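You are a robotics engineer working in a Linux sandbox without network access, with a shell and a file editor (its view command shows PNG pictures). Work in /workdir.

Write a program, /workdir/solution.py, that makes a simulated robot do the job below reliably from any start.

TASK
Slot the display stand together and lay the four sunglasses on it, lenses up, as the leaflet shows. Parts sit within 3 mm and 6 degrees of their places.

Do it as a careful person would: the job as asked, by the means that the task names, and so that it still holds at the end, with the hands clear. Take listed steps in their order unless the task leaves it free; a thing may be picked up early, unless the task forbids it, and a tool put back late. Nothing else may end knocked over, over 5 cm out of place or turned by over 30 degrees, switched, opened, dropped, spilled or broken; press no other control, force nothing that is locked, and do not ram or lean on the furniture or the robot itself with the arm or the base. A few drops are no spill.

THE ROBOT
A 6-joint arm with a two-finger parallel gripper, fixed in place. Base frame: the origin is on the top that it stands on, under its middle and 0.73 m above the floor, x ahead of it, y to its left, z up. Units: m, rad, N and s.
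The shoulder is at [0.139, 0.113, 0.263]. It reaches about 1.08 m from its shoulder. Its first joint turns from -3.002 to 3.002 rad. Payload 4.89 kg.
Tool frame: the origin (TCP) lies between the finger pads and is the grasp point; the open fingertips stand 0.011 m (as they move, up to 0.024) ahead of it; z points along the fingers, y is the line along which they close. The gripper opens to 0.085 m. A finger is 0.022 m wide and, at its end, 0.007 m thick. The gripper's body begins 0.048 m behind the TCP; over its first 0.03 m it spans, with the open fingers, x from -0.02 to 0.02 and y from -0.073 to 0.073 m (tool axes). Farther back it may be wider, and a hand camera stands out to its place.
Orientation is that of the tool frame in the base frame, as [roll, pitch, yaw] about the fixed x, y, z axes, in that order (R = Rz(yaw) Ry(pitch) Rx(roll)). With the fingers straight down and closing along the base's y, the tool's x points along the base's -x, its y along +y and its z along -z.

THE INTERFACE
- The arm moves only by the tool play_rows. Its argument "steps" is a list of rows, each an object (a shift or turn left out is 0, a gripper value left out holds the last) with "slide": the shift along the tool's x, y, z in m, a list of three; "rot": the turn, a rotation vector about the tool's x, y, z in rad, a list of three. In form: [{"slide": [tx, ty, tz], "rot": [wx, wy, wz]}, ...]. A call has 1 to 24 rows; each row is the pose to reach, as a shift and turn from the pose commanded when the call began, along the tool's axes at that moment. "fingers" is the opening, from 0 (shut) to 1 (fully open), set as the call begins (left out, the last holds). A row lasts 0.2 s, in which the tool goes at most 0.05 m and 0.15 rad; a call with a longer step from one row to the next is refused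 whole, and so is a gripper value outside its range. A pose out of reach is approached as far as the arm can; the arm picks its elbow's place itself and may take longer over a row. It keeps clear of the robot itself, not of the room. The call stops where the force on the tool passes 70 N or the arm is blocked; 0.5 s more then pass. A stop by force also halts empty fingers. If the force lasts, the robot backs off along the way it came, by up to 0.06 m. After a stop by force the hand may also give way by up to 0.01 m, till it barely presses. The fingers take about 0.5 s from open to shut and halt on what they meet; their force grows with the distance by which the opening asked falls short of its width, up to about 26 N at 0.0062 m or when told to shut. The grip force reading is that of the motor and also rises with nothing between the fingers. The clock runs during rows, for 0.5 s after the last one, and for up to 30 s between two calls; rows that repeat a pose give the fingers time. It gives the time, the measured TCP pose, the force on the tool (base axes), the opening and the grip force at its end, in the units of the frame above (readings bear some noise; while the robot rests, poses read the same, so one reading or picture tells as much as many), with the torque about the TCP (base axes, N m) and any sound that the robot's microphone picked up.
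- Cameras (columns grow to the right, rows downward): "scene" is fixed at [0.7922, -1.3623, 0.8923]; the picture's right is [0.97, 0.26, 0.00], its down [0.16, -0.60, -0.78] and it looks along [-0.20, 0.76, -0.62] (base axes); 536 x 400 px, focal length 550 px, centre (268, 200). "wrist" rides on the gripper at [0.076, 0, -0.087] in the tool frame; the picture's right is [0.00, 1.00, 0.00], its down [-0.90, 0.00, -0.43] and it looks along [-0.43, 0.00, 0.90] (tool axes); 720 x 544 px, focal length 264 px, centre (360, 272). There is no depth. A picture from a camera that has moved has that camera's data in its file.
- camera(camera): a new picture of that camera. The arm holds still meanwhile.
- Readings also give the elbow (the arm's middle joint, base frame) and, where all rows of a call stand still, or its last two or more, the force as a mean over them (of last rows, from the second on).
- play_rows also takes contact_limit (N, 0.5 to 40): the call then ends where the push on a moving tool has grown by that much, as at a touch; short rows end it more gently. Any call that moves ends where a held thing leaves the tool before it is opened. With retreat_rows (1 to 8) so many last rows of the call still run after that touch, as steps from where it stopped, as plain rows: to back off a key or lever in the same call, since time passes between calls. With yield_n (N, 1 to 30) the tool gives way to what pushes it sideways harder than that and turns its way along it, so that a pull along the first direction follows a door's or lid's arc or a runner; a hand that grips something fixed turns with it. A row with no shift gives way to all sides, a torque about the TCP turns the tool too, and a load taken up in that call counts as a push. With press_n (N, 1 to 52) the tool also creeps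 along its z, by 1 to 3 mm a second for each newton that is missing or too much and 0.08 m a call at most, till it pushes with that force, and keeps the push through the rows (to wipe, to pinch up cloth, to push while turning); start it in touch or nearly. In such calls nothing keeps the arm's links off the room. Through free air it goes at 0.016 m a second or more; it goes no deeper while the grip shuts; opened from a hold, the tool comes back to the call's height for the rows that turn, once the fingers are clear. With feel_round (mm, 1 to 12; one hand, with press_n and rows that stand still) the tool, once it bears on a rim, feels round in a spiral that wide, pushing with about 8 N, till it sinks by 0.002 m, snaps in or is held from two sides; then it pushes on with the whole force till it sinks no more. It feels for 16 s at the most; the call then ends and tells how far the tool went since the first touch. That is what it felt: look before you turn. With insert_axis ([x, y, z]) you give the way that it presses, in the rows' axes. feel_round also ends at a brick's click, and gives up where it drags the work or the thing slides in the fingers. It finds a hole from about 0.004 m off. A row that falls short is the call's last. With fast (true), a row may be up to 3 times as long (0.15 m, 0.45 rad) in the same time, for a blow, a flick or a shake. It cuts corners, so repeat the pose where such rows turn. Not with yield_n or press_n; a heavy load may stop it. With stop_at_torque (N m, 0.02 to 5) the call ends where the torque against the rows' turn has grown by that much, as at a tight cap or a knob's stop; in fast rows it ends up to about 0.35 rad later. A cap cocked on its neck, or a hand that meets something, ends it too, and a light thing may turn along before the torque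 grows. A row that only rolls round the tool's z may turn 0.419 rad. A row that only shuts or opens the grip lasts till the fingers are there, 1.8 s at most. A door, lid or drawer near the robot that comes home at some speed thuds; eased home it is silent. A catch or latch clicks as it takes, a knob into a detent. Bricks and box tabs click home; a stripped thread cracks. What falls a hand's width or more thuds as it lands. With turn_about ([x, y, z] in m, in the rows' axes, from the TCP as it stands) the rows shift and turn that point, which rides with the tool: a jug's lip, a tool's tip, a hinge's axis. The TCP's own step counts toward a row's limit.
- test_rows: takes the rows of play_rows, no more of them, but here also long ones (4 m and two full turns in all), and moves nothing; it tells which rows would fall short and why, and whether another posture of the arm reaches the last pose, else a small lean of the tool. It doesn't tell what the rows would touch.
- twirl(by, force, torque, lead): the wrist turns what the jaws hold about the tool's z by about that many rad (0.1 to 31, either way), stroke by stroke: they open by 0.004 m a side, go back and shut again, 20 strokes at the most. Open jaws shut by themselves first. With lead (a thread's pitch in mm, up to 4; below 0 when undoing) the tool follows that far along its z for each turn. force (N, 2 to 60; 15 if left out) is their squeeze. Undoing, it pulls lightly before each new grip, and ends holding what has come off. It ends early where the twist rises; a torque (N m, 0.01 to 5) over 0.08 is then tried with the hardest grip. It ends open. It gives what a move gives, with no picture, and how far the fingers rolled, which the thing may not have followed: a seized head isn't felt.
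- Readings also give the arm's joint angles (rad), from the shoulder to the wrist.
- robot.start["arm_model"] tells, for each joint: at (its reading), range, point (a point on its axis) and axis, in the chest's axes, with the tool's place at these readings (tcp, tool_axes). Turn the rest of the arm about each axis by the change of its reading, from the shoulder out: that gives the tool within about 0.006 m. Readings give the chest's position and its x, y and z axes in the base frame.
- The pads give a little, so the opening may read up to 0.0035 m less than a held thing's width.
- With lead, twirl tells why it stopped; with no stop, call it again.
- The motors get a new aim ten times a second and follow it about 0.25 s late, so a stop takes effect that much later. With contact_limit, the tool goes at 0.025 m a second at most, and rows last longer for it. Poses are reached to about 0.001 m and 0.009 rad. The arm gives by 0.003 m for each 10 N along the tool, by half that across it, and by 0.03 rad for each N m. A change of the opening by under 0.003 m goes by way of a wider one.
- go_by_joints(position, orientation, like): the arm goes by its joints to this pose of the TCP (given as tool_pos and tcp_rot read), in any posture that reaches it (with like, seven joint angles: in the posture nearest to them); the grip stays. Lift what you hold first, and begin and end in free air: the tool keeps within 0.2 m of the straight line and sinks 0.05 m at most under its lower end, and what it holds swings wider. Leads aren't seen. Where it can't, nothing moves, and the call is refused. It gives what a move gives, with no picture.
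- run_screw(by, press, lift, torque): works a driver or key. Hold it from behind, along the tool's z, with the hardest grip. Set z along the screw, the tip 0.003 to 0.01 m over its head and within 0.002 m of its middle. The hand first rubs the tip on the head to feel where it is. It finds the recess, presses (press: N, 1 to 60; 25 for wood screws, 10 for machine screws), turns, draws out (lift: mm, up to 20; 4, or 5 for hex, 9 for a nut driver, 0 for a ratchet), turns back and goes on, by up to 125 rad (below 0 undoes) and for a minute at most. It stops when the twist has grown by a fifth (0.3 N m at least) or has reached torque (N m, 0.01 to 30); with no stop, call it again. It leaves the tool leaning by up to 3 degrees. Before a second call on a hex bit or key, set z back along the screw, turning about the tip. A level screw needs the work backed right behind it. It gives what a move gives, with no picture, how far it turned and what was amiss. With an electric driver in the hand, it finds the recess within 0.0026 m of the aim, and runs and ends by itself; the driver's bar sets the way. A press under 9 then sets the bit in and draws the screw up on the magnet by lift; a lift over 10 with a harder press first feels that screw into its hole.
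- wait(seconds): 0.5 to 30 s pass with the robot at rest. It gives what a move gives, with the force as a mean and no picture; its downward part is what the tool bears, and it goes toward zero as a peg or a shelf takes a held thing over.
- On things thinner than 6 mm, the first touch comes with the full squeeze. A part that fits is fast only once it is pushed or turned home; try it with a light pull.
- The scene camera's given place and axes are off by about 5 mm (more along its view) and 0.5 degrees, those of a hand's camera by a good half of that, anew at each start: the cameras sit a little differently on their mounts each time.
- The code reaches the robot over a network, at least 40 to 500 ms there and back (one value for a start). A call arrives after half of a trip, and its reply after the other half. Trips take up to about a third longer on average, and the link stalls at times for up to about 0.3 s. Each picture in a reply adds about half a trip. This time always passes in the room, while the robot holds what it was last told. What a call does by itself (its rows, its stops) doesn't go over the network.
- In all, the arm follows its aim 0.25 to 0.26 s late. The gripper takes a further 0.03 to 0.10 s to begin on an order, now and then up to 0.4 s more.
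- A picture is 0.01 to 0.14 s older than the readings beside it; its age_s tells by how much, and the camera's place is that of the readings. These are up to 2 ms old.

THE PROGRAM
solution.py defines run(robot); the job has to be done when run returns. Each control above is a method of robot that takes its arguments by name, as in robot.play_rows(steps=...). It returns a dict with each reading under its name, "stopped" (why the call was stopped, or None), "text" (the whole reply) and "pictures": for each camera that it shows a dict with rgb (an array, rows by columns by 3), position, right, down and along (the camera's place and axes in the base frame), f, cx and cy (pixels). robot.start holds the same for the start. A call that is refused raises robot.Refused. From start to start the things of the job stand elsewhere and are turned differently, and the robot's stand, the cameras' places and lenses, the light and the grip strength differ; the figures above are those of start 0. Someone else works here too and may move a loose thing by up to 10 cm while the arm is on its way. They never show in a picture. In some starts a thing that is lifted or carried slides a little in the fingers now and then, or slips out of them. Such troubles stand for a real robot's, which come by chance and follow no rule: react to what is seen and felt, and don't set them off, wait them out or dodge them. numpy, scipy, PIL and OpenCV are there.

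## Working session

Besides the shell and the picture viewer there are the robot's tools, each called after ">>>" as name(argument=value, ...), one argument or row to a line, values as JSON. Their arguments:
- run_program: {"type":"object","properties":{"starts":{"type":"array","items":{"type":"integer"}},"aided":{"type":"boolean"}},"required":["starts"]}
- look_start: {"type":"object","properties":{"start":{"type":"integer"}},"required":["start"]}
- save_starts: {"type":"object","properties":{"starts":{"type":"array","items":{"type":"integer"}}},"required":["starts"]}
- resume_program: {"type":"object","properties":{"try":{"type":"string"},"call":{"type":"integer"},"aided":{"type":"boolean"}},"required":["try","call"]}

Start 0 reads:
clock: 0.0
tool_pos: [0.609, -0.2195, 0.3249]
tcp_rot: [3.141, 0.0, -3.142]
force: [-0.5, 0.0, 0.0]
ft_torque: [0.02, 0.02, 0.0]
gripper_width: 0.0851
grasp_force: 0.1
joint angles: [-0.609, 0.236, 0.0, 1.618, 1.854, 1.571, -0.607]
elbow: [0.1443, -0.0519, 0.6759]
chest position: [0.0001, 0.0001, 0.2629]
chest axes: [[1.0, -0.0002, 0.0], [0.0002, 1.0, 0.0], [0.0, 0.0, 1.0]]
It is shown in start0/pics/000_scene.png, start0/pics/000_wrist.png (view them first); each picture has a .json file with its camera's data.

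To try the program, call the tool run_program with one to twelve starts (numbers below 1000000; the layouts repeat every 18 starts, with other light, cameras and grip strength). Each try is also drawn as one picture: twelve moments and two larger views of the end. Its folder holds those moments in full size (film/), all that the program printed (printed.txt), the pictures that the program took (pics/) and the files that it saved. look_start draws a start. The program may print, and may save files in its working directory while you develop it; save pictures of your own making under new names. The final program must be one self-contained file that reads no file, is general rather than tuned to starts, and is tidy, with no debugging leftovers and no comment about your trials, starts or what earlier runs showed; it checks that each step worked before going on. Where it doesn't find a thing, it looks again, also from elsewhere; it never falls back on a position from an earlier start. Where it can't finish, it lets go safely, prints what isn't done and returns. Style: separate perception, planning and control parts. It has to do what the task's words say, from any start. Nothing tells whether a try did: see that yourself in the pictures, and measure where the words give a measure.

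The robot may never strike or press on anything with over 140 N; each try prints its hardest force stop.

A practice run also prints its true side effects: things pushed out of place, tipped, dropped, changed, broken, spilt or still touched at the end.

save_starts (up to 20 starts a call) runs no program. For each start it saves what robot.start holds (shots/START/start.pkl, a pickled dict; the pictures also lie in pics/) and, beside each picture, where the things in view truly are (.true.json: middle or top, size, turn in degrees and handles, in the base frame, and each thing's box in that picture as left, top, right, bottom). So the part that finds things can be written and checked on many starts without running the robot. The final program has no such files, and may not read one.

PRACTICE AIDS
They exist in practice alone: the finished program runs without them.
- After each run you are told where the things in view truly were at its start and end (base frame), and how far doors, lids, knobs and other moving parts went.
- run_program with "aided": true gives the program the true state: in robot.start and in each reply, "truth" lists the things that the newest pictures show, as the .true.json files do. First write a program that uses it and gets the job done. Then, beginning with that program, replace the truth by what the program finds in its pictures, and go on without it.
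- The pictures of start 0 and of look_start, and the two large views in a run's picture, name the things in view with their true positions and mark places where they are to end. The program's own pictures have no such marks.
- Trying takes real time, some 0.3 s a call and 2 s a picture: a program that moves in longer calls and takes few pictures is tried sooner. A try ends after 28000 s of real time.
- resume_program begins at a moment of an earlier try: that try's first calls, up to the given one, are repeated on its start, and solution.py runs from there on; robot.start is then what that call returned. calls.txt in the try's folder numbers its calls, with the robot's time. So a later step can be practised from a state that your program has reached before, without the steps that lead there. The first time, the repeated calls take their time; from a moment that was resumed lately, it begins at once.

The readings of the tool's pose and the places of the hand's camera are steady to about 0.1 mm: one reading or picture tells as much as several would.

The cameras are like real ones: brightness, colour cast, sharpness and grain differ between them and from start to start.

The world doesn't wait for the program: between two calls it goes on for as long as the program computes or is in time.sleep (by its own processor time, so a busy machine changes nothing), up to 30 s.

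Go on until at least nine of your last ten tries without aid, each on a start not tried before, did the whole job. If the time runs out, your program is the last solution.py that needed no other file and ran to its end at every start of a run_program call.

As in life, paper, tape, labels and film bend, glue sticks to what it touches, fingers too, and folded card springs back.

```bash
cd /workdir; ls -laR . | head -50; cat start0/pics/*.json; nproc; free -g; python3 -c "import sys, numpy, scipy, cv2, PIL; print(sys.version, numpy.__version__, scipy.__version__, cv2.__version__, PIL.__version__)"
```

```text
.:
total 16
drwxr-xr-x  4 agent agent 4096 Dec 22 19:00 .
drwxr-xr-x 22 root  root  4096 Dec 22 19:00 ..
drwxr-xr-x  2 agent agent 4096 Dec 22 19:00 pics
drwxr-xr-x  3 agent agent 4096 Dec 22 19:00 start0

./pics:
total 8
drwxr-xr-x 2 agent agent 4096 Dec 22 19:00 .
drwxr-xr-x 4 agent agent 4096 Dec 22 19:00 ..

./start0:
total 12
drwxr-xr-x 3 agent agent 4096 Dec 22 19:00 .
drwxr-xr-x 4 agent agent 4096 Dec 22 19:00 ..
drwxr-xr-x 2 agent agent 4096 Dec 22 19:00 pics

./start0/pics:
total 836
drwxr-xr-x 2 agent agent   4096 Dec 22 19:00 .
drwxr-xr-x 3 agent agent   4096 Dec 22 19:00 ..
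-rw-r--r-- 1 agent agent    197 Jan  1  1970 000_scene.json
-rw-r--r-- 1 agent agent 328172 Jan  1  1970 000_scene.png
-rw-r--r-- 1 agent agent    197 Jan  1  1970 000_wrist.json
-rw-r--r-- 1 agent agent 506952 Jan  1  1970 000_wrist.png
{"position": [0.7922, -1.3623, 0.8923], "right": [0.9664, 0.2569, 0.0], "down": [0.1604, -0.6033, -0.7812], "along": [-0.2007, 0.755, -0.6243], "f": 549.5, "cx": 268.0, "cy": 200.0, "age_s": 0.046}{"position": [0.5326, -0.2196, 0.4128], "right": [-0.0003, 1.0, -0.0011], "down": [0.9021, 0.0008, 0.4315], "along": [0.4315, -0.001, -0.9021], "f": 264.4, "cx": 360.0, "cy": 272.0, "age_s": 0.041}2
               total        used        free      shared  buff/cache   available
Mem:               3           0           3           0           0           3
Swap:              0           0           0
3.13.15 (main, Aug  5 2026, 12:25:43) [GCC 15.3.0] 2.3.5 1.16.1 4.12.0 12.3.0
```

View /workdir/start0/pics/000_scene.png

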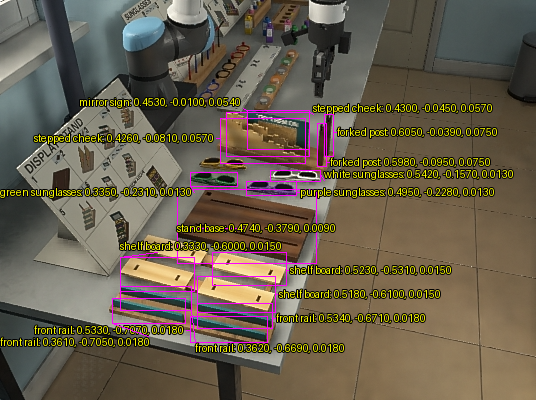

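View /workdir/start0/pics/000_wrist.png

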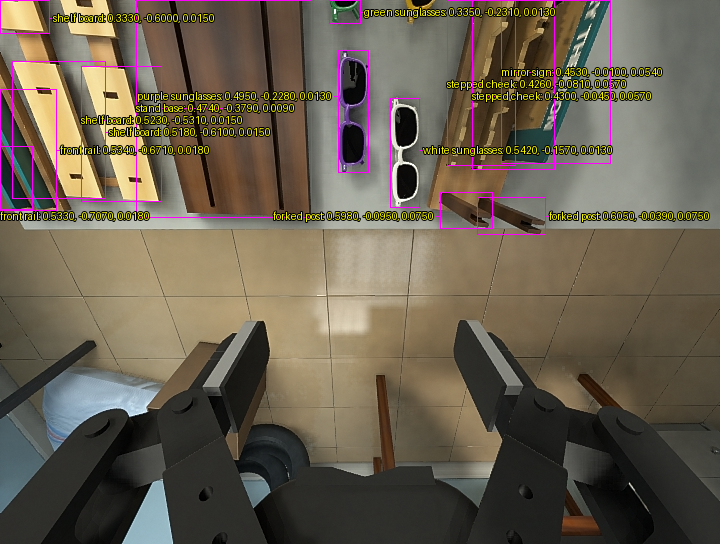

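>>> save_starts(
  starts=[0,1,2,3,4,5,6,7,8,9,10,11,12,13,14,15,16,17],
)

```text
shots/0: start.pkl, pics/000_scene.true.json, pics/000_wrist.true.json
shots/1: start.pkl, pics/000_scene.true.json, pics/000_wrist.true.json
shots/2: start.pkl, pics/000_scene.true.json, pics/000_wrist.true.json
shots/3: start.pkl, pics/000_scene.true.json, pics/000_wrist.true.json
shots/4: start.pkl, pics/000_scene.true.json, pics/000_wrist.true.json
shots/5: start.pkl, pics/000_scene.true.json, pics/000_wrist.true.json
shots/6: start.pkl, pics/000_scene.true.json, pics/000_wrist.true.json
shots/7: start.pkl, pics/000_scene.true.json, pics/000_wrist.true.json
shots/8: start.pkl, pics/000_scene.true.json, pics/000_wrist.true.json
shots/9: start.pkl, pics/000_scene.true.json, pics/000_wrist.true.json
shots/10: start.pkl, pics/000_scene.true.json, pics/000_wrist.true.json
shots/11: start.pkl, pics/000_scene.true.json, pics/000_wrist.true.json
shots/12: start.pkl, pics/000_scene.true.json, pics/000_wrist.true.json
shots/13: start.pkl, pics/000_scene.true.json, pics/000_wrist.true.json
shots/14: start.pkl, pics/000_scene.true.json, pics/000_wrist.true.json
shots/15: start.pkl, pics/000_scene.true.json, pics/000_wrist.true.json
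shots/16: start.pkl, pics/000_scene.true.json, pics/000_wrist.true.json
shots/17: start.pkl, pics/000_scene.true.json, pics/000_wrist.true.json
```

>>> look_start(
  start=1,
)

```text
clock: 0.0
tool_pos: [0.1105, -0.5048, 0.318]
tcp_rot: [-3.141, 0.0, 3.142]
force: [0.1, -0.6, -0.2]
ft_torque: [0.0, 0.0, 0.0]
gripper_width: 0.0852
grasp_force: 0.1
joint angles: [-1.738, 0.044, 0.0, 1.859, 1.902, 1.571, -1.738]
elbow: [0.0615, -0.0186, 0.6854]
chest position: [0.0001, 0.0002, 0.2632]
chest axes: [[1.0, -0.0002, 0.0], [0.0002, 1.0, 0.0], [0.0, 0.0, 1.0]]
pictures: runs/002_start1/pics/000_scene.png, runs/002_start1/pics/000_wrist.png
```

```bash
cd /workdir; ls -R shots/0 runs; python3 - <<'E'
import json,pickle
for n in ['scene','wrist']:
    d=json.load(open(f'shots/0/pics/000_{n}.true.json'))
    print(type(d))
    for x in (d if isinstance(d,list) else d.items()): print(x)
s=pickle.load(open('shots/0/start.pkl','rb'))
for k,v in s.items():
    if k!='pictures': print(k,v)
print(s['pictures']['wrist'].keys())
E
```

```text
runs:
002_start1

runs/002_start1:
pics

runs/002_start1/pics:
000_scene.json
000_scene.png
000_wrist.json
000_wrist.png

shots/0:
pics
start.pkl

shots/0/pics:
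000_scene.json
000_scene.png
000_scene.true.json
000_wrist.json
000_wrist.png
000_wrist.true.json
<class 'dict'>
('time_s', 0.0)
('things', [{'name': 'stand base', 'centre': [0.474, -0.379, 0.009], 'size': [0.18, 0.296, 0.018], 'yaw': 88.0, 'tilt': 0, 'foot_top_z': [0.0, 0.018], 'box': [177, 189, 316, 263]}, {'name': 'stepped cheek', 'centre': [0.426, -0.081, 0.057], 'size': [0.006, 0.256, 0.106], 'yaw': 83.0, 'tilt': 0, 'foot_top_z': [0.004, 0.11], 'box': [220, 118, 305, 163]}, {'name': 'forked post', 'centre': [0.598, -0.095, 0.075], 'size': [0.014, 0.014, 0.145], 'yaw': 83.0, 'tilt': 0, 'foot_top_z': [0.002, 0.147], 'box': [317, 123, 326, 166]}, {'name': 'stepped cheek', 'centre': [0.43, -0.045, 0.057], 'size': [0.006, 0.256, 0.106], 'yaw': 83.0, 'tilt': 0, 'foot_top_z': [0.004, 0.11], 'box': [226, 112, 309, 156]}, {'name': 'forked post', 'centre': [0.605, -0.039, 0.075], 'size': [0.014, 0.014, 0.145], 'yaw': 83.0, 'tilt': 0, 'foot_top_z': [0.002, 0.147], 'box': [324, 114, 333, 156]}, {'name': 'mirror sign', 'centre': [0.453, -0.01, 0.054], 'size': [0.19, 0.004, 0.1], 'yaw': 173.0, 'tilt': 2, 'foot_top_z': [0.004, 0.104], 'box': [247, 110, 309, 149]}, {'name': 'front rail', 'centre': [0.533, -0.707, 0.018], 'size': [0.156, 0.006, 0.028], 'yaw': 180.0, 'tilt': 0, 'foot_top_z': [0.004, 0.032], 'box': [190, 316, 267, 342]}, {'name': 'shelf board', 'centre': [0.518, -0.61, 0.015], 'size': [0.156, 0.05, 0.006], 'yaw': 177.0, 'tilt': 0, 'foot_top_z': [0.012, 0.018], 'box': [197, 276, 275, 312]}, {'name': 'white sunglasses', 'centre': [0.542, -0.157, 0.013], 'size': [0.137, 0.035, 0.016], 'yaw': -176.0, 'tilt': 5, 'foot_top_z': [0.0, 0.026], 'box': [270, 170, 320, 181]}, {'name': 'front rail', 'centre': [0.361, -0.705, 0.018], 'size': [0.156, 0.006, 0.028], 'yaw': 180.0, 'tilt':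 0, 'foot_top_z': [0.004, 0.032], 'box': [112, 298, 185, 323]}, {'name': 'shelf board', 'centre': [0.333, -0.6, 0.015], 'size': [0.156, 0.05, 0.006], 'yaw': 177.0, 'tilt': 0, 'foot_top_z': [0.012, 0.018], 'box': [120, 257, 194, 291]}, {'name': 'green sunglasses', 'centre': [0.335, -0.231, 0.013], 'size': [0.137, 0.035, 0.016], 'yaw': 175.0, 'tilt': 5, 'foot_top_z': [0.0, 0.026], 'box': [190, 172, 237, 186]}, {'name': 'front rail', 'centre': [0.534, -0.671, 0.018], 'size': [0.156, 0.006, 0.028], 'yaw': 180.0, 'tilt': 0, 'foot_top_z': [0.004, 0.032], 'box': [197, 303, 272, 328]}, {'name': 'shelf board', 'centre': [0.523, -0.531, 0.015], 'size': [0.156, 0.05, 0.006], 'yaw': 177.0, 'tilt': 0, 'foot_top_z': [0.012, 0.018], 'box': [212, 252, 286, 285]}, {'name': 'purple sunglasses', 'centre': [0.495, -0.228, 0.013], 'size': [0.137, 0.035, 0.016], 'yaw': 178.0, 'tilt': 5, 'foot_top_z': [0.0, 0.026], 'box': [246, 181, 296, 195]}, {'name': 'front rail', 'centre': [0.362, -0.669, 0.018], 'size': [0.156, 0.006, 0.028], 'yaw': 180.0, 'tilt': 0, 'foot_top_z': [0.004, 0.032], 'box': [120, 286, 191, 310]}])
<class 'dict'>
('time_s', 0.0)
('things', [{'name': 'stand base', 'centre': [0.474, -0.379, 0.009], 'size': [0.18, 0.296, 0.018], 'yaw': 88.0, 'tilt': 0, 'foot_top_z': [0.0, 0.018], 'box': [136, 0, 311, 217]}, {'name': 'stepped cheek', 'centre': [0.426, -0.081, 0.057], 'size': [0.006, 0.256, 0.106], 'yaw': 83.0, 'tilt': 0, 'foot_top_z': [0.004, 0.11], 'box': [447, 0, 515, 165]}, {'name': 'forked post', 'centre': [0.598, -0.095, 0.075], 'size': [0.014, 0.014, 0.145], 'yaw': 83.0, 'tilt': 0, 'foot_top_z': [0.002, 0.147], 'box': [440, 192, 492, 228]}, {'name': 'stepped cheek', 'centre': [0.43, -0.045, 0.057], 'size': [0.006, 0.256, 0.106], 'yaw': 83.0, 'tilt': 0, 'foot_top_z': [0.004,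 0.11], 'box': [472, 0, 554, 169]}, {'name': 'forked post', 'centre': [0.605, -0.039, 0.075], 'size': [0.014, 0.014, 0.145], 'yaw': 83.0, 'tilt': 0, 'foot_top_z': [0.002, 0.147], 'box': [477, 197, 545, 234]}, {'name': 'mirror sign', 'centre': [0.453, -0.01, 0.054], 'size': [0.19, 0.004, 0.1], 'yaw': 173.0, 'tilt': 2, 'foot_top_z': [0.004, 0.104], 'box': [501, 0, 610, 163]}, {'name': 'front rail', 'centre': [0.533, -0.707, 0.018], 'size': [0.156, 0.006, 0.028], 'yaw': 180.0, 'tilt': 0, 'foot_top_z': [0.004, 0.032], 'box': [0, 146, 32, 209]}, {'name': 'shelf board', 'centre': [0.518, -0.61, 0.015], 'size': [0.156, 0.05, 0.006], 'yaw': 177.0, 'tilt': 0, 'foot_top_z': [0.012, 0.018], 'box': [12, 61, 105, 198]}, {'name': 'white sunglasses', 'centre': [0.542, -0.157, 0.013], 'size': [0.137, 0.035, 0.016], 'yaw': -176.0, 'tilt': 5, 'foot_top_z': [0.0, 0.026], 'box': [390, 98, 419, 207]}, {'name': 'front rail', 'centre': [0.361, -0.705, 0.018], 'size': [0.156, 0.006, 0.028], 'yaw': 180.0, 'tilt': 0, 'foot_top_z': [0.004, 0.032]}, {'name': 'shelf board', 'centre': [0.333, -0.6, 0.015], 'size': [0.156, 0.05, 0.006], 'yaw': 177.0, 'tilt': 0, 'foot_top_z': [0.012, 0.018], 'box': [0, 0, 49, 33]}, {'name': 'green sunglasses', 'centre': [0.335, -0.231, 0.013], 'size': [0.137, 0.035, 0.016], 'yaw': 175.0, 'tilt': 5, 'foot_top_z': [0.0, 0.026], 'box': [329, 0, 360, 23]}, {'name': 'front rail', 'centre': [0.534, -0.671, 0.018], 'size': [0.156, 0.006, 0.028], 'yaw': 180.0, 'tilt': 0, 'foot_top_z': [0.004, 0.032], 'box': [0, 89, 56, 210]}, {'name': 'shelf board', 'centre': [0.523, -0.531, 0.015], 'size': [0.156, 0.05, 0.006], 'yaw': 177.0, 'tilt': 0, 'foot_top_z': [0.012, 0.018], 'box': [81, 66, 161, 201]}, {'name': 'purple sunglasses', 'centre': [0.495, -0.228, 0.013], 'size': [0.137, 0.035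, 0.016], 'yaw': 178.0, 'tilt': 5, 'foot_top_z': [0.0, 0.026], 'box': [338, 50, 368, 172]}, {'name': 'front rail', 'centre': [0.362, -0.669, 0.018], 'size': [0.156, 0.006, 0.028], 'yaw': 180.0, 'tilt': 0, 'foot_top_z': [0.004, 0.032]}])
stopped None
text clock: 0.0
tool_pos: [0.609, -0.2195, 0.3249]
tcp_rot: [3.141, 0.0, -3.142]
force: [-0.5, 0.0, 0.0]
ft_torque: [0.02, 0.02, 0.0]
gripper_width: 0.0851
grasp_force: 0.1
joint angles: [-0.609, 0.236, 0.0, 1.618, 1.854, 1.571, -0.607]
elbow: [0.1443, -0.0519, 0.6759]
chest position: [0.0001, 0.0001, 0.2629]
chest axes: [[1.0, -0.0002, 0.0], [0.0002, 1.0, 0.0], [0.0, 0.0, 1.0]]
clock 0.0
tool_pos [0.609, -0.2195, 0.3249]
tcp_rot [3.141, 0.0, -3.142]
force [-0.5, 0.0, 0.0]
ft_torque [0.02, 0.02, 0.0]
gripper_width 0.0851
grasp_force 0.1
joint angles [-0.609, 0.236, 0.0, 1.618, 1.854, 1.571, -0.607]
elbow [0.1443, -0.0519, 0.6759]
chest position [0.0001, 0.0001, 0.2629]
chest axes [[1.0, -0.0002, 0.0], [0.0002, 1.0, 0.0], [0.0, 0.0, 1.0]]
arm_model {'at': [-0.60877, 0.23597, 0.0, 1.61722, 1.85319, 1.5708, -0.60825], 'range': [[-2.96706, 2.96706], [-1.65806, 1.95477], [0.0, 0.0], [0.03491, 2.86234], [-1.15192, 4.76475], [-2.96706, 2.96706], [-3.05433, 3.05433]], 'point': [[0.06, 0.0, 0.0], [0.1389, 0.1132, 0.0], [0.1389, 0.1132, 0.0], [0.1455, -0.0511, 0.4133], [0.4544, -0.2663, 0.304], [0.527, -0.1622, 0.304], [0.609, -0.2193, 0.204]], 'axis': [[0.0, 0.0, 1.0], [0.5718, 0.8204, 0.0], [0.0, 0.0, 0.0], [0.5718, 0.8204, 0.0], [-0.5718, -0.8204, 0.0], [-0.8204, 0.5718, 0.0], [0.0, 0.0, -1.0]], 'slides': [False, False, False, False, False, False, False], 'tcp': [0.609, -0.2193, 0.062], 'tool_axes': [[-1.0, 0.0005, 0.0], [0.0005, 1.0, 0.0], [0.0, 0.0, -1.0]]}
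dict_keys(['position', 'right', 'down', 'along', 'f', 'cx', 'cy', 'age_s', 'rgb'])
```

View /workdir/runs/002_start1/pics/000_scene.png

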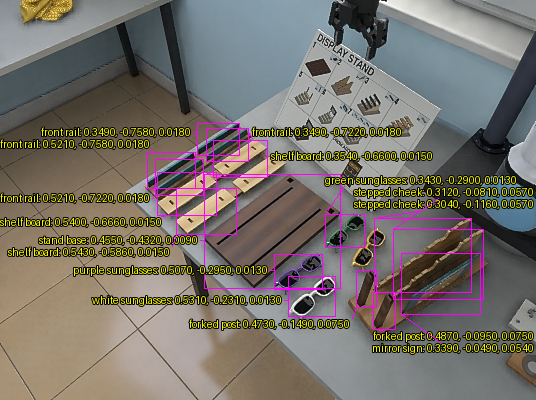

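View /workdir/runs/002_start1/pics/000_wrist.png

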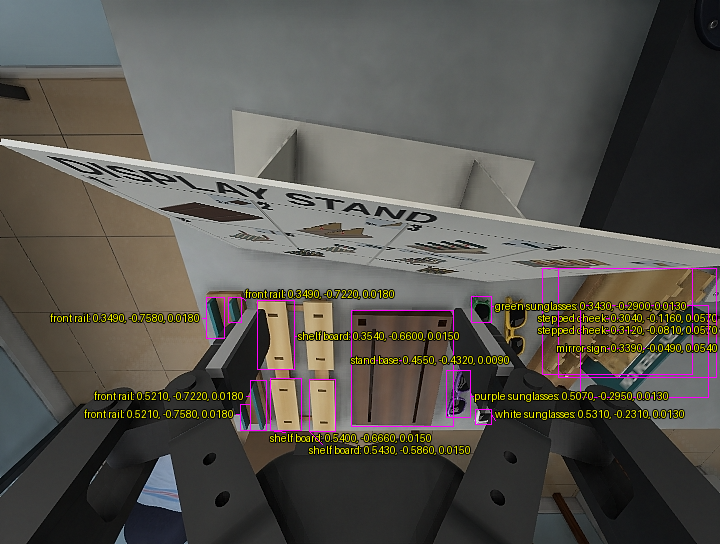

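```bash
cd /workdir; mkdir -p tmp; python3 - <<'E'
import json,pickle,numpy as np,cv2
ims=[];iw=[]
for i in range(18):
    s=pickle.load(open(f'shots/{i}/start.pkl','rb'))
    im=s['pictures']['scene']['rgb'].copy()
    cv2.putText(im,str(i),(5,25),0,1,(255,0,0),2)
    ims.append(im)
    print(i,s['tool_pos'],s['tcp_rot'],s['chest position'],s['pictures']['scene']['position'],s['pictures']['scene']['f'],s['pictures']['wrist']['f'],im.shape,s['pictures']['wrist']['rgb'].shape, s['joint angles'])
for k in range(2):
    g=np.vstack([np.hstack(ims[k*9+r*3:k*9+r*3+3]) for r in range(3)])
    cv2.imwrite(f'tmp/scenes{k}.png',g[:,:,::-1])
for i in range(18):
    print('---',i)
    seen=[]
    for n in ['scene','wrist']:
        for t in json.load(open(f'shots/{i}/pics/000_{n}.true.json'))['things']:
            k=(t['name'],tuple(t['centre']),t['yaw'],t['tilt'],tuple(t['size']))
            if k not in seen: seen.append(k)
    if i<6:
      for k in sorted(seen): print(k)
E
```

```text
0 [0.609, -0.2195, 0.3249] [3.141, 0.0, -3.142] [0.0001, 0.0001, 0.2629] [ 0.7922 -1.3623  0.8923] 549.5 264.4 (400, 536, 3) (544, 720, 3) [-0.609, 0.236, 0.0, 1.618, 1.854, 1.571, -0.607]
1 [0.1105, -0.5048, 0.318] [-3.141, 0.0, 3.142] [0.0001, 0.0002, 0.2632] [0.9074 0.0024 0.8954] 435.5 264.4 (400, 536, 3) (544, 720, 3) [-1.738, 0.044, 0.0, 1.859, 1.902, 1.571, -1.738]
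2 [0.2706, -0.3587, 0.2411] [3.141, 0.0, 3.14] [0.0001, 0.0002, 0.263] [0.9026 0.0912 0.9305] 379.5 264.4 (400, 536, 3) (544, 720, 3) [-1.368, -0.098, 0.0, 2.213, 2.114, 1.571, -1.367]
3 [0.1551, -0.5241, 0.3454] [3.141, 0.0, 3.14] [0.0002, 0.0001, 0.2631] [ 0.6307 -1.1894  1.1439] 523.3 264.4 (400, 536, 3) (544, 720, 3) [-1.646, 0.086, 0.0, 1.74, 1.826, 1.571, -1.644]
4 [0.5772, -0.0103, 0.3063] [-3.142, 0.0, -3.142] [-0.0007, 0.0, 0.2629] [ 0.8261 -0.7318  0.9598] 430.1 264.4 (400, 536, 3) (544, 720, 3) [-0.283, 0.079, 0.0, 1.852, 1.932, 1.571, -0.281]
5 [0.4409, -0.3813, 0.2782] [3.142, 0.0, -3.141] [-0.0001, 0.0, 0.2629] [ 0.6284 -1.0477  0.8626] 383.9 264.4 (400, 536, 3) (544, 720, 3) [-1.037, 0.155, 0.0, 1.845, 1.998, 1.571, -1.037]
6 [-0.0374, -0.5821, 0.3493] [3.14, 0.0, 3.142] [-0.0012, 0.0, 0.2631] [0.8961 0.1885 0.7046] 468.5 264.4 (400, 536, 3) (544, 720, 3) [-1.963, 0.22, 0.0, 1.574, 1.792, 1.573, -1.962]
7 [0.3367, -0.474, 0.3176] [3.142, 0.0, -3.142] [-0.0, -0.0001, 0.263] [ 1.1137 -1.2591  0.8491] 549.5 264.4 (400, 536, 3) (544, 720, 3) [-1.288, 0.143, 0.0, 1.751, 1.894, 1.571, -1.288]
8 [0.2781, -0.4069, 0.2909] [-3.141, 0.0, -3.141] [0.0, -0.0, 0.2631] [0.7733 0.3446 0.6736] 524.3 264.4 (400, 536, 3) (544, 720, 3) [-1.372, -0.044, 0.0, 2.019, 1.976, 1.571, -1.372]
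9 [0.5504, -0.1103, 0.2952] [-3.141, 0.0, -3.141] [-0.0009, 0.0, 0.2631] [ 1.0198 -0.8058  0.8002] 436.6 264.4 (400, 536, 3) (544, 720, 3) [-0.49, 0.054, 0.0, 1.909, 1.963, 1.571, -0.49]
10 [0.1371, -0.5426, 0.2444] [3.141, 0.0, 3.14] [0.0, 0.0, 0.263] [ 0.6101 -0.9614  0.8507] 389.3 264.4 (400, 536, 3) (544, 720, 3) [-1.677, 0.213, 0.0, 1.871, 2.082, 1.571, -1.676]
11 [0.5106, -0.0027, 0.2948] [3.142, 0.0, -3.141] [-0.0012, 0.0, 0.263] [ 0.3863 -0.9285  0.9096] 423.9 264.4 (400, 536, 3) (544, 720, 3) [-0.307, -0.073, 0.0, 2.037, 1.963, 1.571, -0.307]
12 [0.3144, -0.3467, 0.3319] [3.141, 0.0, 3.142] [-0.0002, 0.0001, 0.2628] [ 1.042  -0.9632  0.6773] 446.7 264.4 (400, 536, 3) (544, 720, 3) [-1.255, -0.161, 0.0, 2.012, 1.852, 1.571, -1.255]
13 [0.2354, -0.378, 0.3453] [-3.142, 0.0, 3.141] [0.0001, 0.0, 0.2631] [0.8302 0.2579 1.1722] 549.5 264.4 (400, 536, 3) (544, 720, 3) [-1.463, -0.206, 0.0, 2.012, 1.808, 1.571, -1.463]
14 [0.5877, -0.1542, 0.2647] [-3.141, 0.0, -3.142] [0.0, 0.0001, 0.2629] [ 0.8135 -0.9143  0.863 ] 463.9 264.4 (400, 536, 3) (544, 720, 3) [-0.531, 0.194, 0.0, 1.836, 2.03, 1.571, -0.531]
15 [0.3054, -0.3792, 0.3346] [3.141, 0.0, -3.142] [-0.0, -0.0001, 0.2631] [ 0.635  -0.9217  0.9523] 352.0 264.4 (400, 536, 3) (544, 720, 3) [-1.297, -0.106, 0.0, 1.958, 1.852, 1.571, -1.297]
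16 [0.4281, -0.4443, 0.2645] [-3.142, 0.0, 3.141] [0.0001, 0.0002, 0.2629] [ 0.8221 -0.9405  0.8191] 397.0 264.4 (400, 536, 3) (544, 720, 3) [-1.114, 0.255, 0.0, 1.759, 2.014, 1.571, -1.114]
17 [0.2496, -0.5275, 0.3418] [-3.141, 0.0, -3.141] [0.0001, -0.0, 0.2631] [ 0.8717 -0.8213  0.8985] 384.1 264.4 (400, 536, 3) (544, 720, 3) [-1.466, 0.154, 0.0, 1.674, 1.826, 1.571, -1.466]
--- 0
('forked post', (0.598, -0.095, 0.075), 83.0, 0, (0.014, 0.014, 0.145))
('forked post', (0.605, -0.039, 0.075), 83.0, 0, (0.014, 0.014, 0.145))
('front rail', (0.361, -0.705, 0.018), 180.0, 0, (0.156, 0.006, 0.028))
('front rail', (0.362, -0.669, 0.018), 180.0, 0, (0.156, 0.006, 0.028))
('front rail', (0.533, -0.707, 0.018), 180.0, 0, (0.156, 0.006, 0.028))
('front rail', (0.534, -0.671, 0.018), 180.0, 0, (0.156, 0.006, 0.028))
('green sunglasses', (0.335, -0.231, 0.013), 175.0, 5, (0.137, 0.035, 0.016))
('mirror sign', (0.453, -0.01, 0.054), 173.0, 2, (0.19, 0.004, 0.1))
('purple sunglasses', (0.495, -0.228, 0.013), 178.0, 5, (0.137, 0.035, 0.016))
('shelf board', (0.333, -0.6, 0.015), 177.0, 0, (0.156, 0.05, 0.006))
('shelf board', (0.518, -0.61, 0.015), 177.0, 0, (0.156, 0.05, 0.006))
('shelf board', (0.523, -0.531, 0.015), 177.0, 0, (0.156, 0.05, 0.006))
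('stand base', (0.474, -0.379, 0.009), 88.0, 0, (0.18, 0.296, 0.018))
('stepped cheek', (0.426, -0.081, 0.057), 83.0, 0, (0.006, 0.256, 0.106))
('stepped cheek', (0.43, -0.045, 0.057), 83.0, 0, (0.006, 0.256, 0.106))
('white sunglasses', (0.542, -0.157, 0.013), -176.0, 5, (0.137, 0.035, 0.016))
--- 1
('forked post', (0.473, -0.149, 0.075), 76.0, 0, (0.014, 0.014, 0.145))
('forked post', (0.487, -0.095, 0.075), 76.0, 0, (0.014, 0.014, 0.145))
('front rail', (0.349, -0.758, 0.018), 180.0, 0, (0.156, 0.006, 0.028))
('front rail', (0.349, -0.722, 0.018), 180.0, 0, (0.156, 0.006, 0.028))
('front rail', (0.521, -0.758, 0.018), 180.0, 0, (0.156, 0.006, 0.028))
('front rail', (0.521, -0.722, 0.018), 180.0, 0, (0.156, 0.006, 0.028))
('green sunglasses', (0.343, -0.29, 0.013), -179.0, 5, (0.137, 0.035, 0.016))
('mirror sign', (0.339, -0.049, 0.054), 166.0, 2, (0.19, 0.004, 0.1))
('purple sunglasses', (0.507, -0.295, 0.013), 174.0, 5, (0.137, 0.035, 0.016))
('shelf board', (0.354, -0.66, 0.015), 178.0, 0, (0.156, 0.05, 0.006))
('shelf board', (0.54, -0.666, 0.015), 178.0, 0, (0.156, 0.05, 0.006))
('shelf board', (0.543, -0.586, 0.015), 178.0, 0, (0.156, 0.05, 0.006))
('stand base', (0.455, -0.432, 0.009), 89.0, 0, (0.18, 0.296, 0.018))
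('stepped cheek', (0.304, -0.116, 0.057), 76.0, 0, (0.006, 0.256, 0.106))
('stepped cheek', (0.312, -0.081, 0.057), 76.0, 0, (0.006, 0.256, 0.106))
('white sunglasses', (0.531, -0.231, 0.013), 178.0, 5, (0.137, 0.035, 0.016))
--- 2
('forked post', (0.595, -0.01, 0.075), 89.0, 0, (0.014, 0.014, 0.145))
('forked post', (0.596, 0.046, 0.075), 89.0, 0, (0.014, 0.014, 0.145))
('front rail', (0.363, -0.668, 0.018), 180.0, 0, (0.156, 0.006, 0.028))
('front rail', (0.364, -0.632, 0.018), 180.0, 0, (0.156, 0.006, 0.028))
('front rail', (0.535, -0.669, 0.018), 180.0, 0, (0.156, 0.006, 0.028))
('front rail', (0.536, -0.633, 0.018), 180.0, 0, (0.156, 0.006, 0.028))
('green sunglasses', (0.34, -0.204, 0.013), 172.0, 5, (0.137, 0.035, 0.016))
('mirror sign', (0.441, 0.059, 0.054), 179.0, 2, (0.19, 0.004, 0.1))
('purple sunglasses', (0.546, -0.189, 0.013), -171.0, 5, (0.137, 0.035, 0.016))
('shelf board', (0.348, -0.569, 0.015), 178.0, 0, (0.156, 0.05, 0.006))
('shelf board', (0.534, -0.576, 0.015), 178.0, 0, (0.156, 0.05, 0.006))
('shelf board', (0.537, -0.496, 0.015), 178.0, 0, (0.156, 0.05, 0.006))
('stand base', (0.435, -0.34, 0.009), 89.0, 0, (0.18, 0.296, 0.018))
('stepped cheek', (0.422, -0.014, 0.057), 89.0, 0, (0.006, 0.256, 0.106))
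('stepped cheek', (0.423, 0.022, 0.057), 89.0, 0, (0.006, 0.256, 0.106))
('white sunglasses', (0.518, -0.125, 0.013), 177.0, 5, (0.137, 0.035, 0.016))
--- 3
('forked post', (0.495, -0.126, 0.075), 80.0, 0, (0.014, 0.014, 0.145))
('forked post', (0.505, -0.071, 0.075), 80.0, 0, (0.014, 0.014, 0.145))
('front rail', (0.295, -0.761, 0.018), 178.0, 0, (0.156, 0.006, 0.028))
('front rail', (0.296, -0.725, 0.018), 178.0, 0, (0.156, 0.006, 0.028))
('front rail', (0.466, -0.767, 0.018), 178.0, 0, (0.156, 0.006, 0.028))
('front rail', (0.468, -0.731, 0.018), 178.0, 0, (0.156, 0.006, 0.028))
('green sunglasses', (0.295, -0.288, 0.013), -173.0, 5, (0.137, 0.035, 0.016))
('mirror sign', (0.354, -0.034, 0.054), 170.0, 2, (0.19, 0.004, 0.1))
('purple sunglasses', (0.464, -0.289, 0.013), -174.0, 5, (0.137, 0.035, 0.016))
('shelf board', (0.317, -0.661, 0.015), 180.0, 0, (0.156, 0.05, 0.006))
('shelf board', (0.503, -0.662, 0.015), 180.0, 0, (0.156, 0.05, 0.006))
('shelf board', (0.504, -0.582, 0.015), 180.0, 0, (0.156, 0.05, 0.006))
('stand base', (0.387, -0.429, 0.009), 94.0, 0, (0.18, 0.296, 0.018))
('stepped cheek', (0.324, -0.103, 0.057), 80.0, 0, (0.006, 0.256, 0.106))
('stepped cheek', (0.33, -0.068, 0.057), 80.0, 0, (0.006, 0.256, 0.106))
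('white sunglasses', (0.463, -0.199, 0.013), -178.0, 5, (0.137, 0.035, 0.016))
--- 4
('forked post', (0.503, -0.066, 0.075), 85.0, 0, (0.014, 0.014, 0.145))
('forked post', (0.508, -0.01, 0.075), 85.0, 0, (0.014, 0.014, 0.145))
('front rail', (0.297, -0.682, 0.018), -179.0, 0, (0.156, 0.006, 0.028))
('front rail', (0.298, -0.718, 0.018), -179.0, 0, (0.156, 0.006, 0.028))
('front rail', (0.469, -0.679, 0.018), -179.0, 0, (0.156, 0.006, 0.028))
('front rail', (0.47, -0.715, 0.018), -179.0, 0, (0.156, 0.006, 0.028))
('green sunglasses', (0.263, -0.243, 0.013), -178.0, 5, (0.137, 0.035, 0.016))
('mirror sign', (0.355, 0.014, 0.054), 175.0, 2, (0.19, 0.004, 0.1))
('purple sunglasses', (0.442, -0.237, 0.013), 175.0, 5, (0.137, 0.035, 0.016))
('shelf board', (0.29, -0.618, 0.015), -178.0, 0, (0.156, 0.05, 0.006))
('shelf board', (0.473, -0.531, 0.015), -178.0, 0, (0.156, 0.05, 0.006))
('shelf board', (0.476, -0.611, 0.015), -178.0, 0, (0.156, 0.05, 0.006))
('stand base', (0.375, -0.38, 0.009), 86.0, 0, (0.18, 0.296, 0.018))
('stepped cheek', (0.33, -0.057, 0.057), 85.0, 0, (0.006, 0.256, 0.106))
('stepped cheek', (0.333, -0.022, 0.057), 85.0, 0, (0.006, 0.256, 0.106))
('white sunglasses', (0.508, -0.135, 0.013), 178.0, 5, (0.137, 0.035, 0.016))
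--- 5
('forked post', (0.551, -0.122, 0.075), 90.0, 0, (0.014, 0.014, 0.145))
('forked post', (0.551, -0.066, 0.075), 90.0, 0, (0.014, 0.014, 0.145))
('front rail', (0.369, -0.732, 0.018), -179.0, 0, (0.156, 0.006, 0.028))
('front rail', (0.37, -0.768, 0.018), -179.0, 0, (0.156, 0.006, 0.028))
('front rail', (0.541, -0.729, 0.018), -179.0, 0, (0.156, 0.006, 0.028))
('front rail', (0.542, -0.765, 0.018), -179.0, 0, (0.156, 0.006, 0.028))
('green sunglasses', (0.355, -0.295, 0.013), -175.0, 5, (0.137, 0.035, 0.016))
('mirror sign', (0.396, -0.058, 0.054), -180.0, 2, (0.19, 0.004, 0.1))
('purple sunglasses', (0.527, -0.275, 0.013), -160.0, 5, (0.137, 0.035, 0.016))
('shelf board', (0.323, -0.658, 0.015), 178.0, 0, (0.156, 0.05, 0.006))
('shelf board', (0.509, -0.666, 0.015), 178.0, 0, (0.156, 0.05, 0.006))
('shelf board', (0.512, -0.586, 0.015), 178.0, 0, (0.156, 0.05, 0.006))
('stand base', (0.462, -0.434, 0.009), 94.0, 0, (0.18, 0.296, 0.018))
('stepped cheek', (0.378, -0.131, 0.057), 90.0, 0, (0.006, 0.256, 0.106))
('stepped cheek', (0.378, -0.095, 0.057), 90.0, 0, (0.006, 0.256, 0.106))
('white sunglasses', (0.511, -0.19, 0.013), -172.0, 5, (0.137, 0.035, 0.016))
--- 6
--- 7
--- 8
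--- 9
--- 10
--- 11
--- 12
--- 13
--- 14
--- 15
--- 16
--- 17
```

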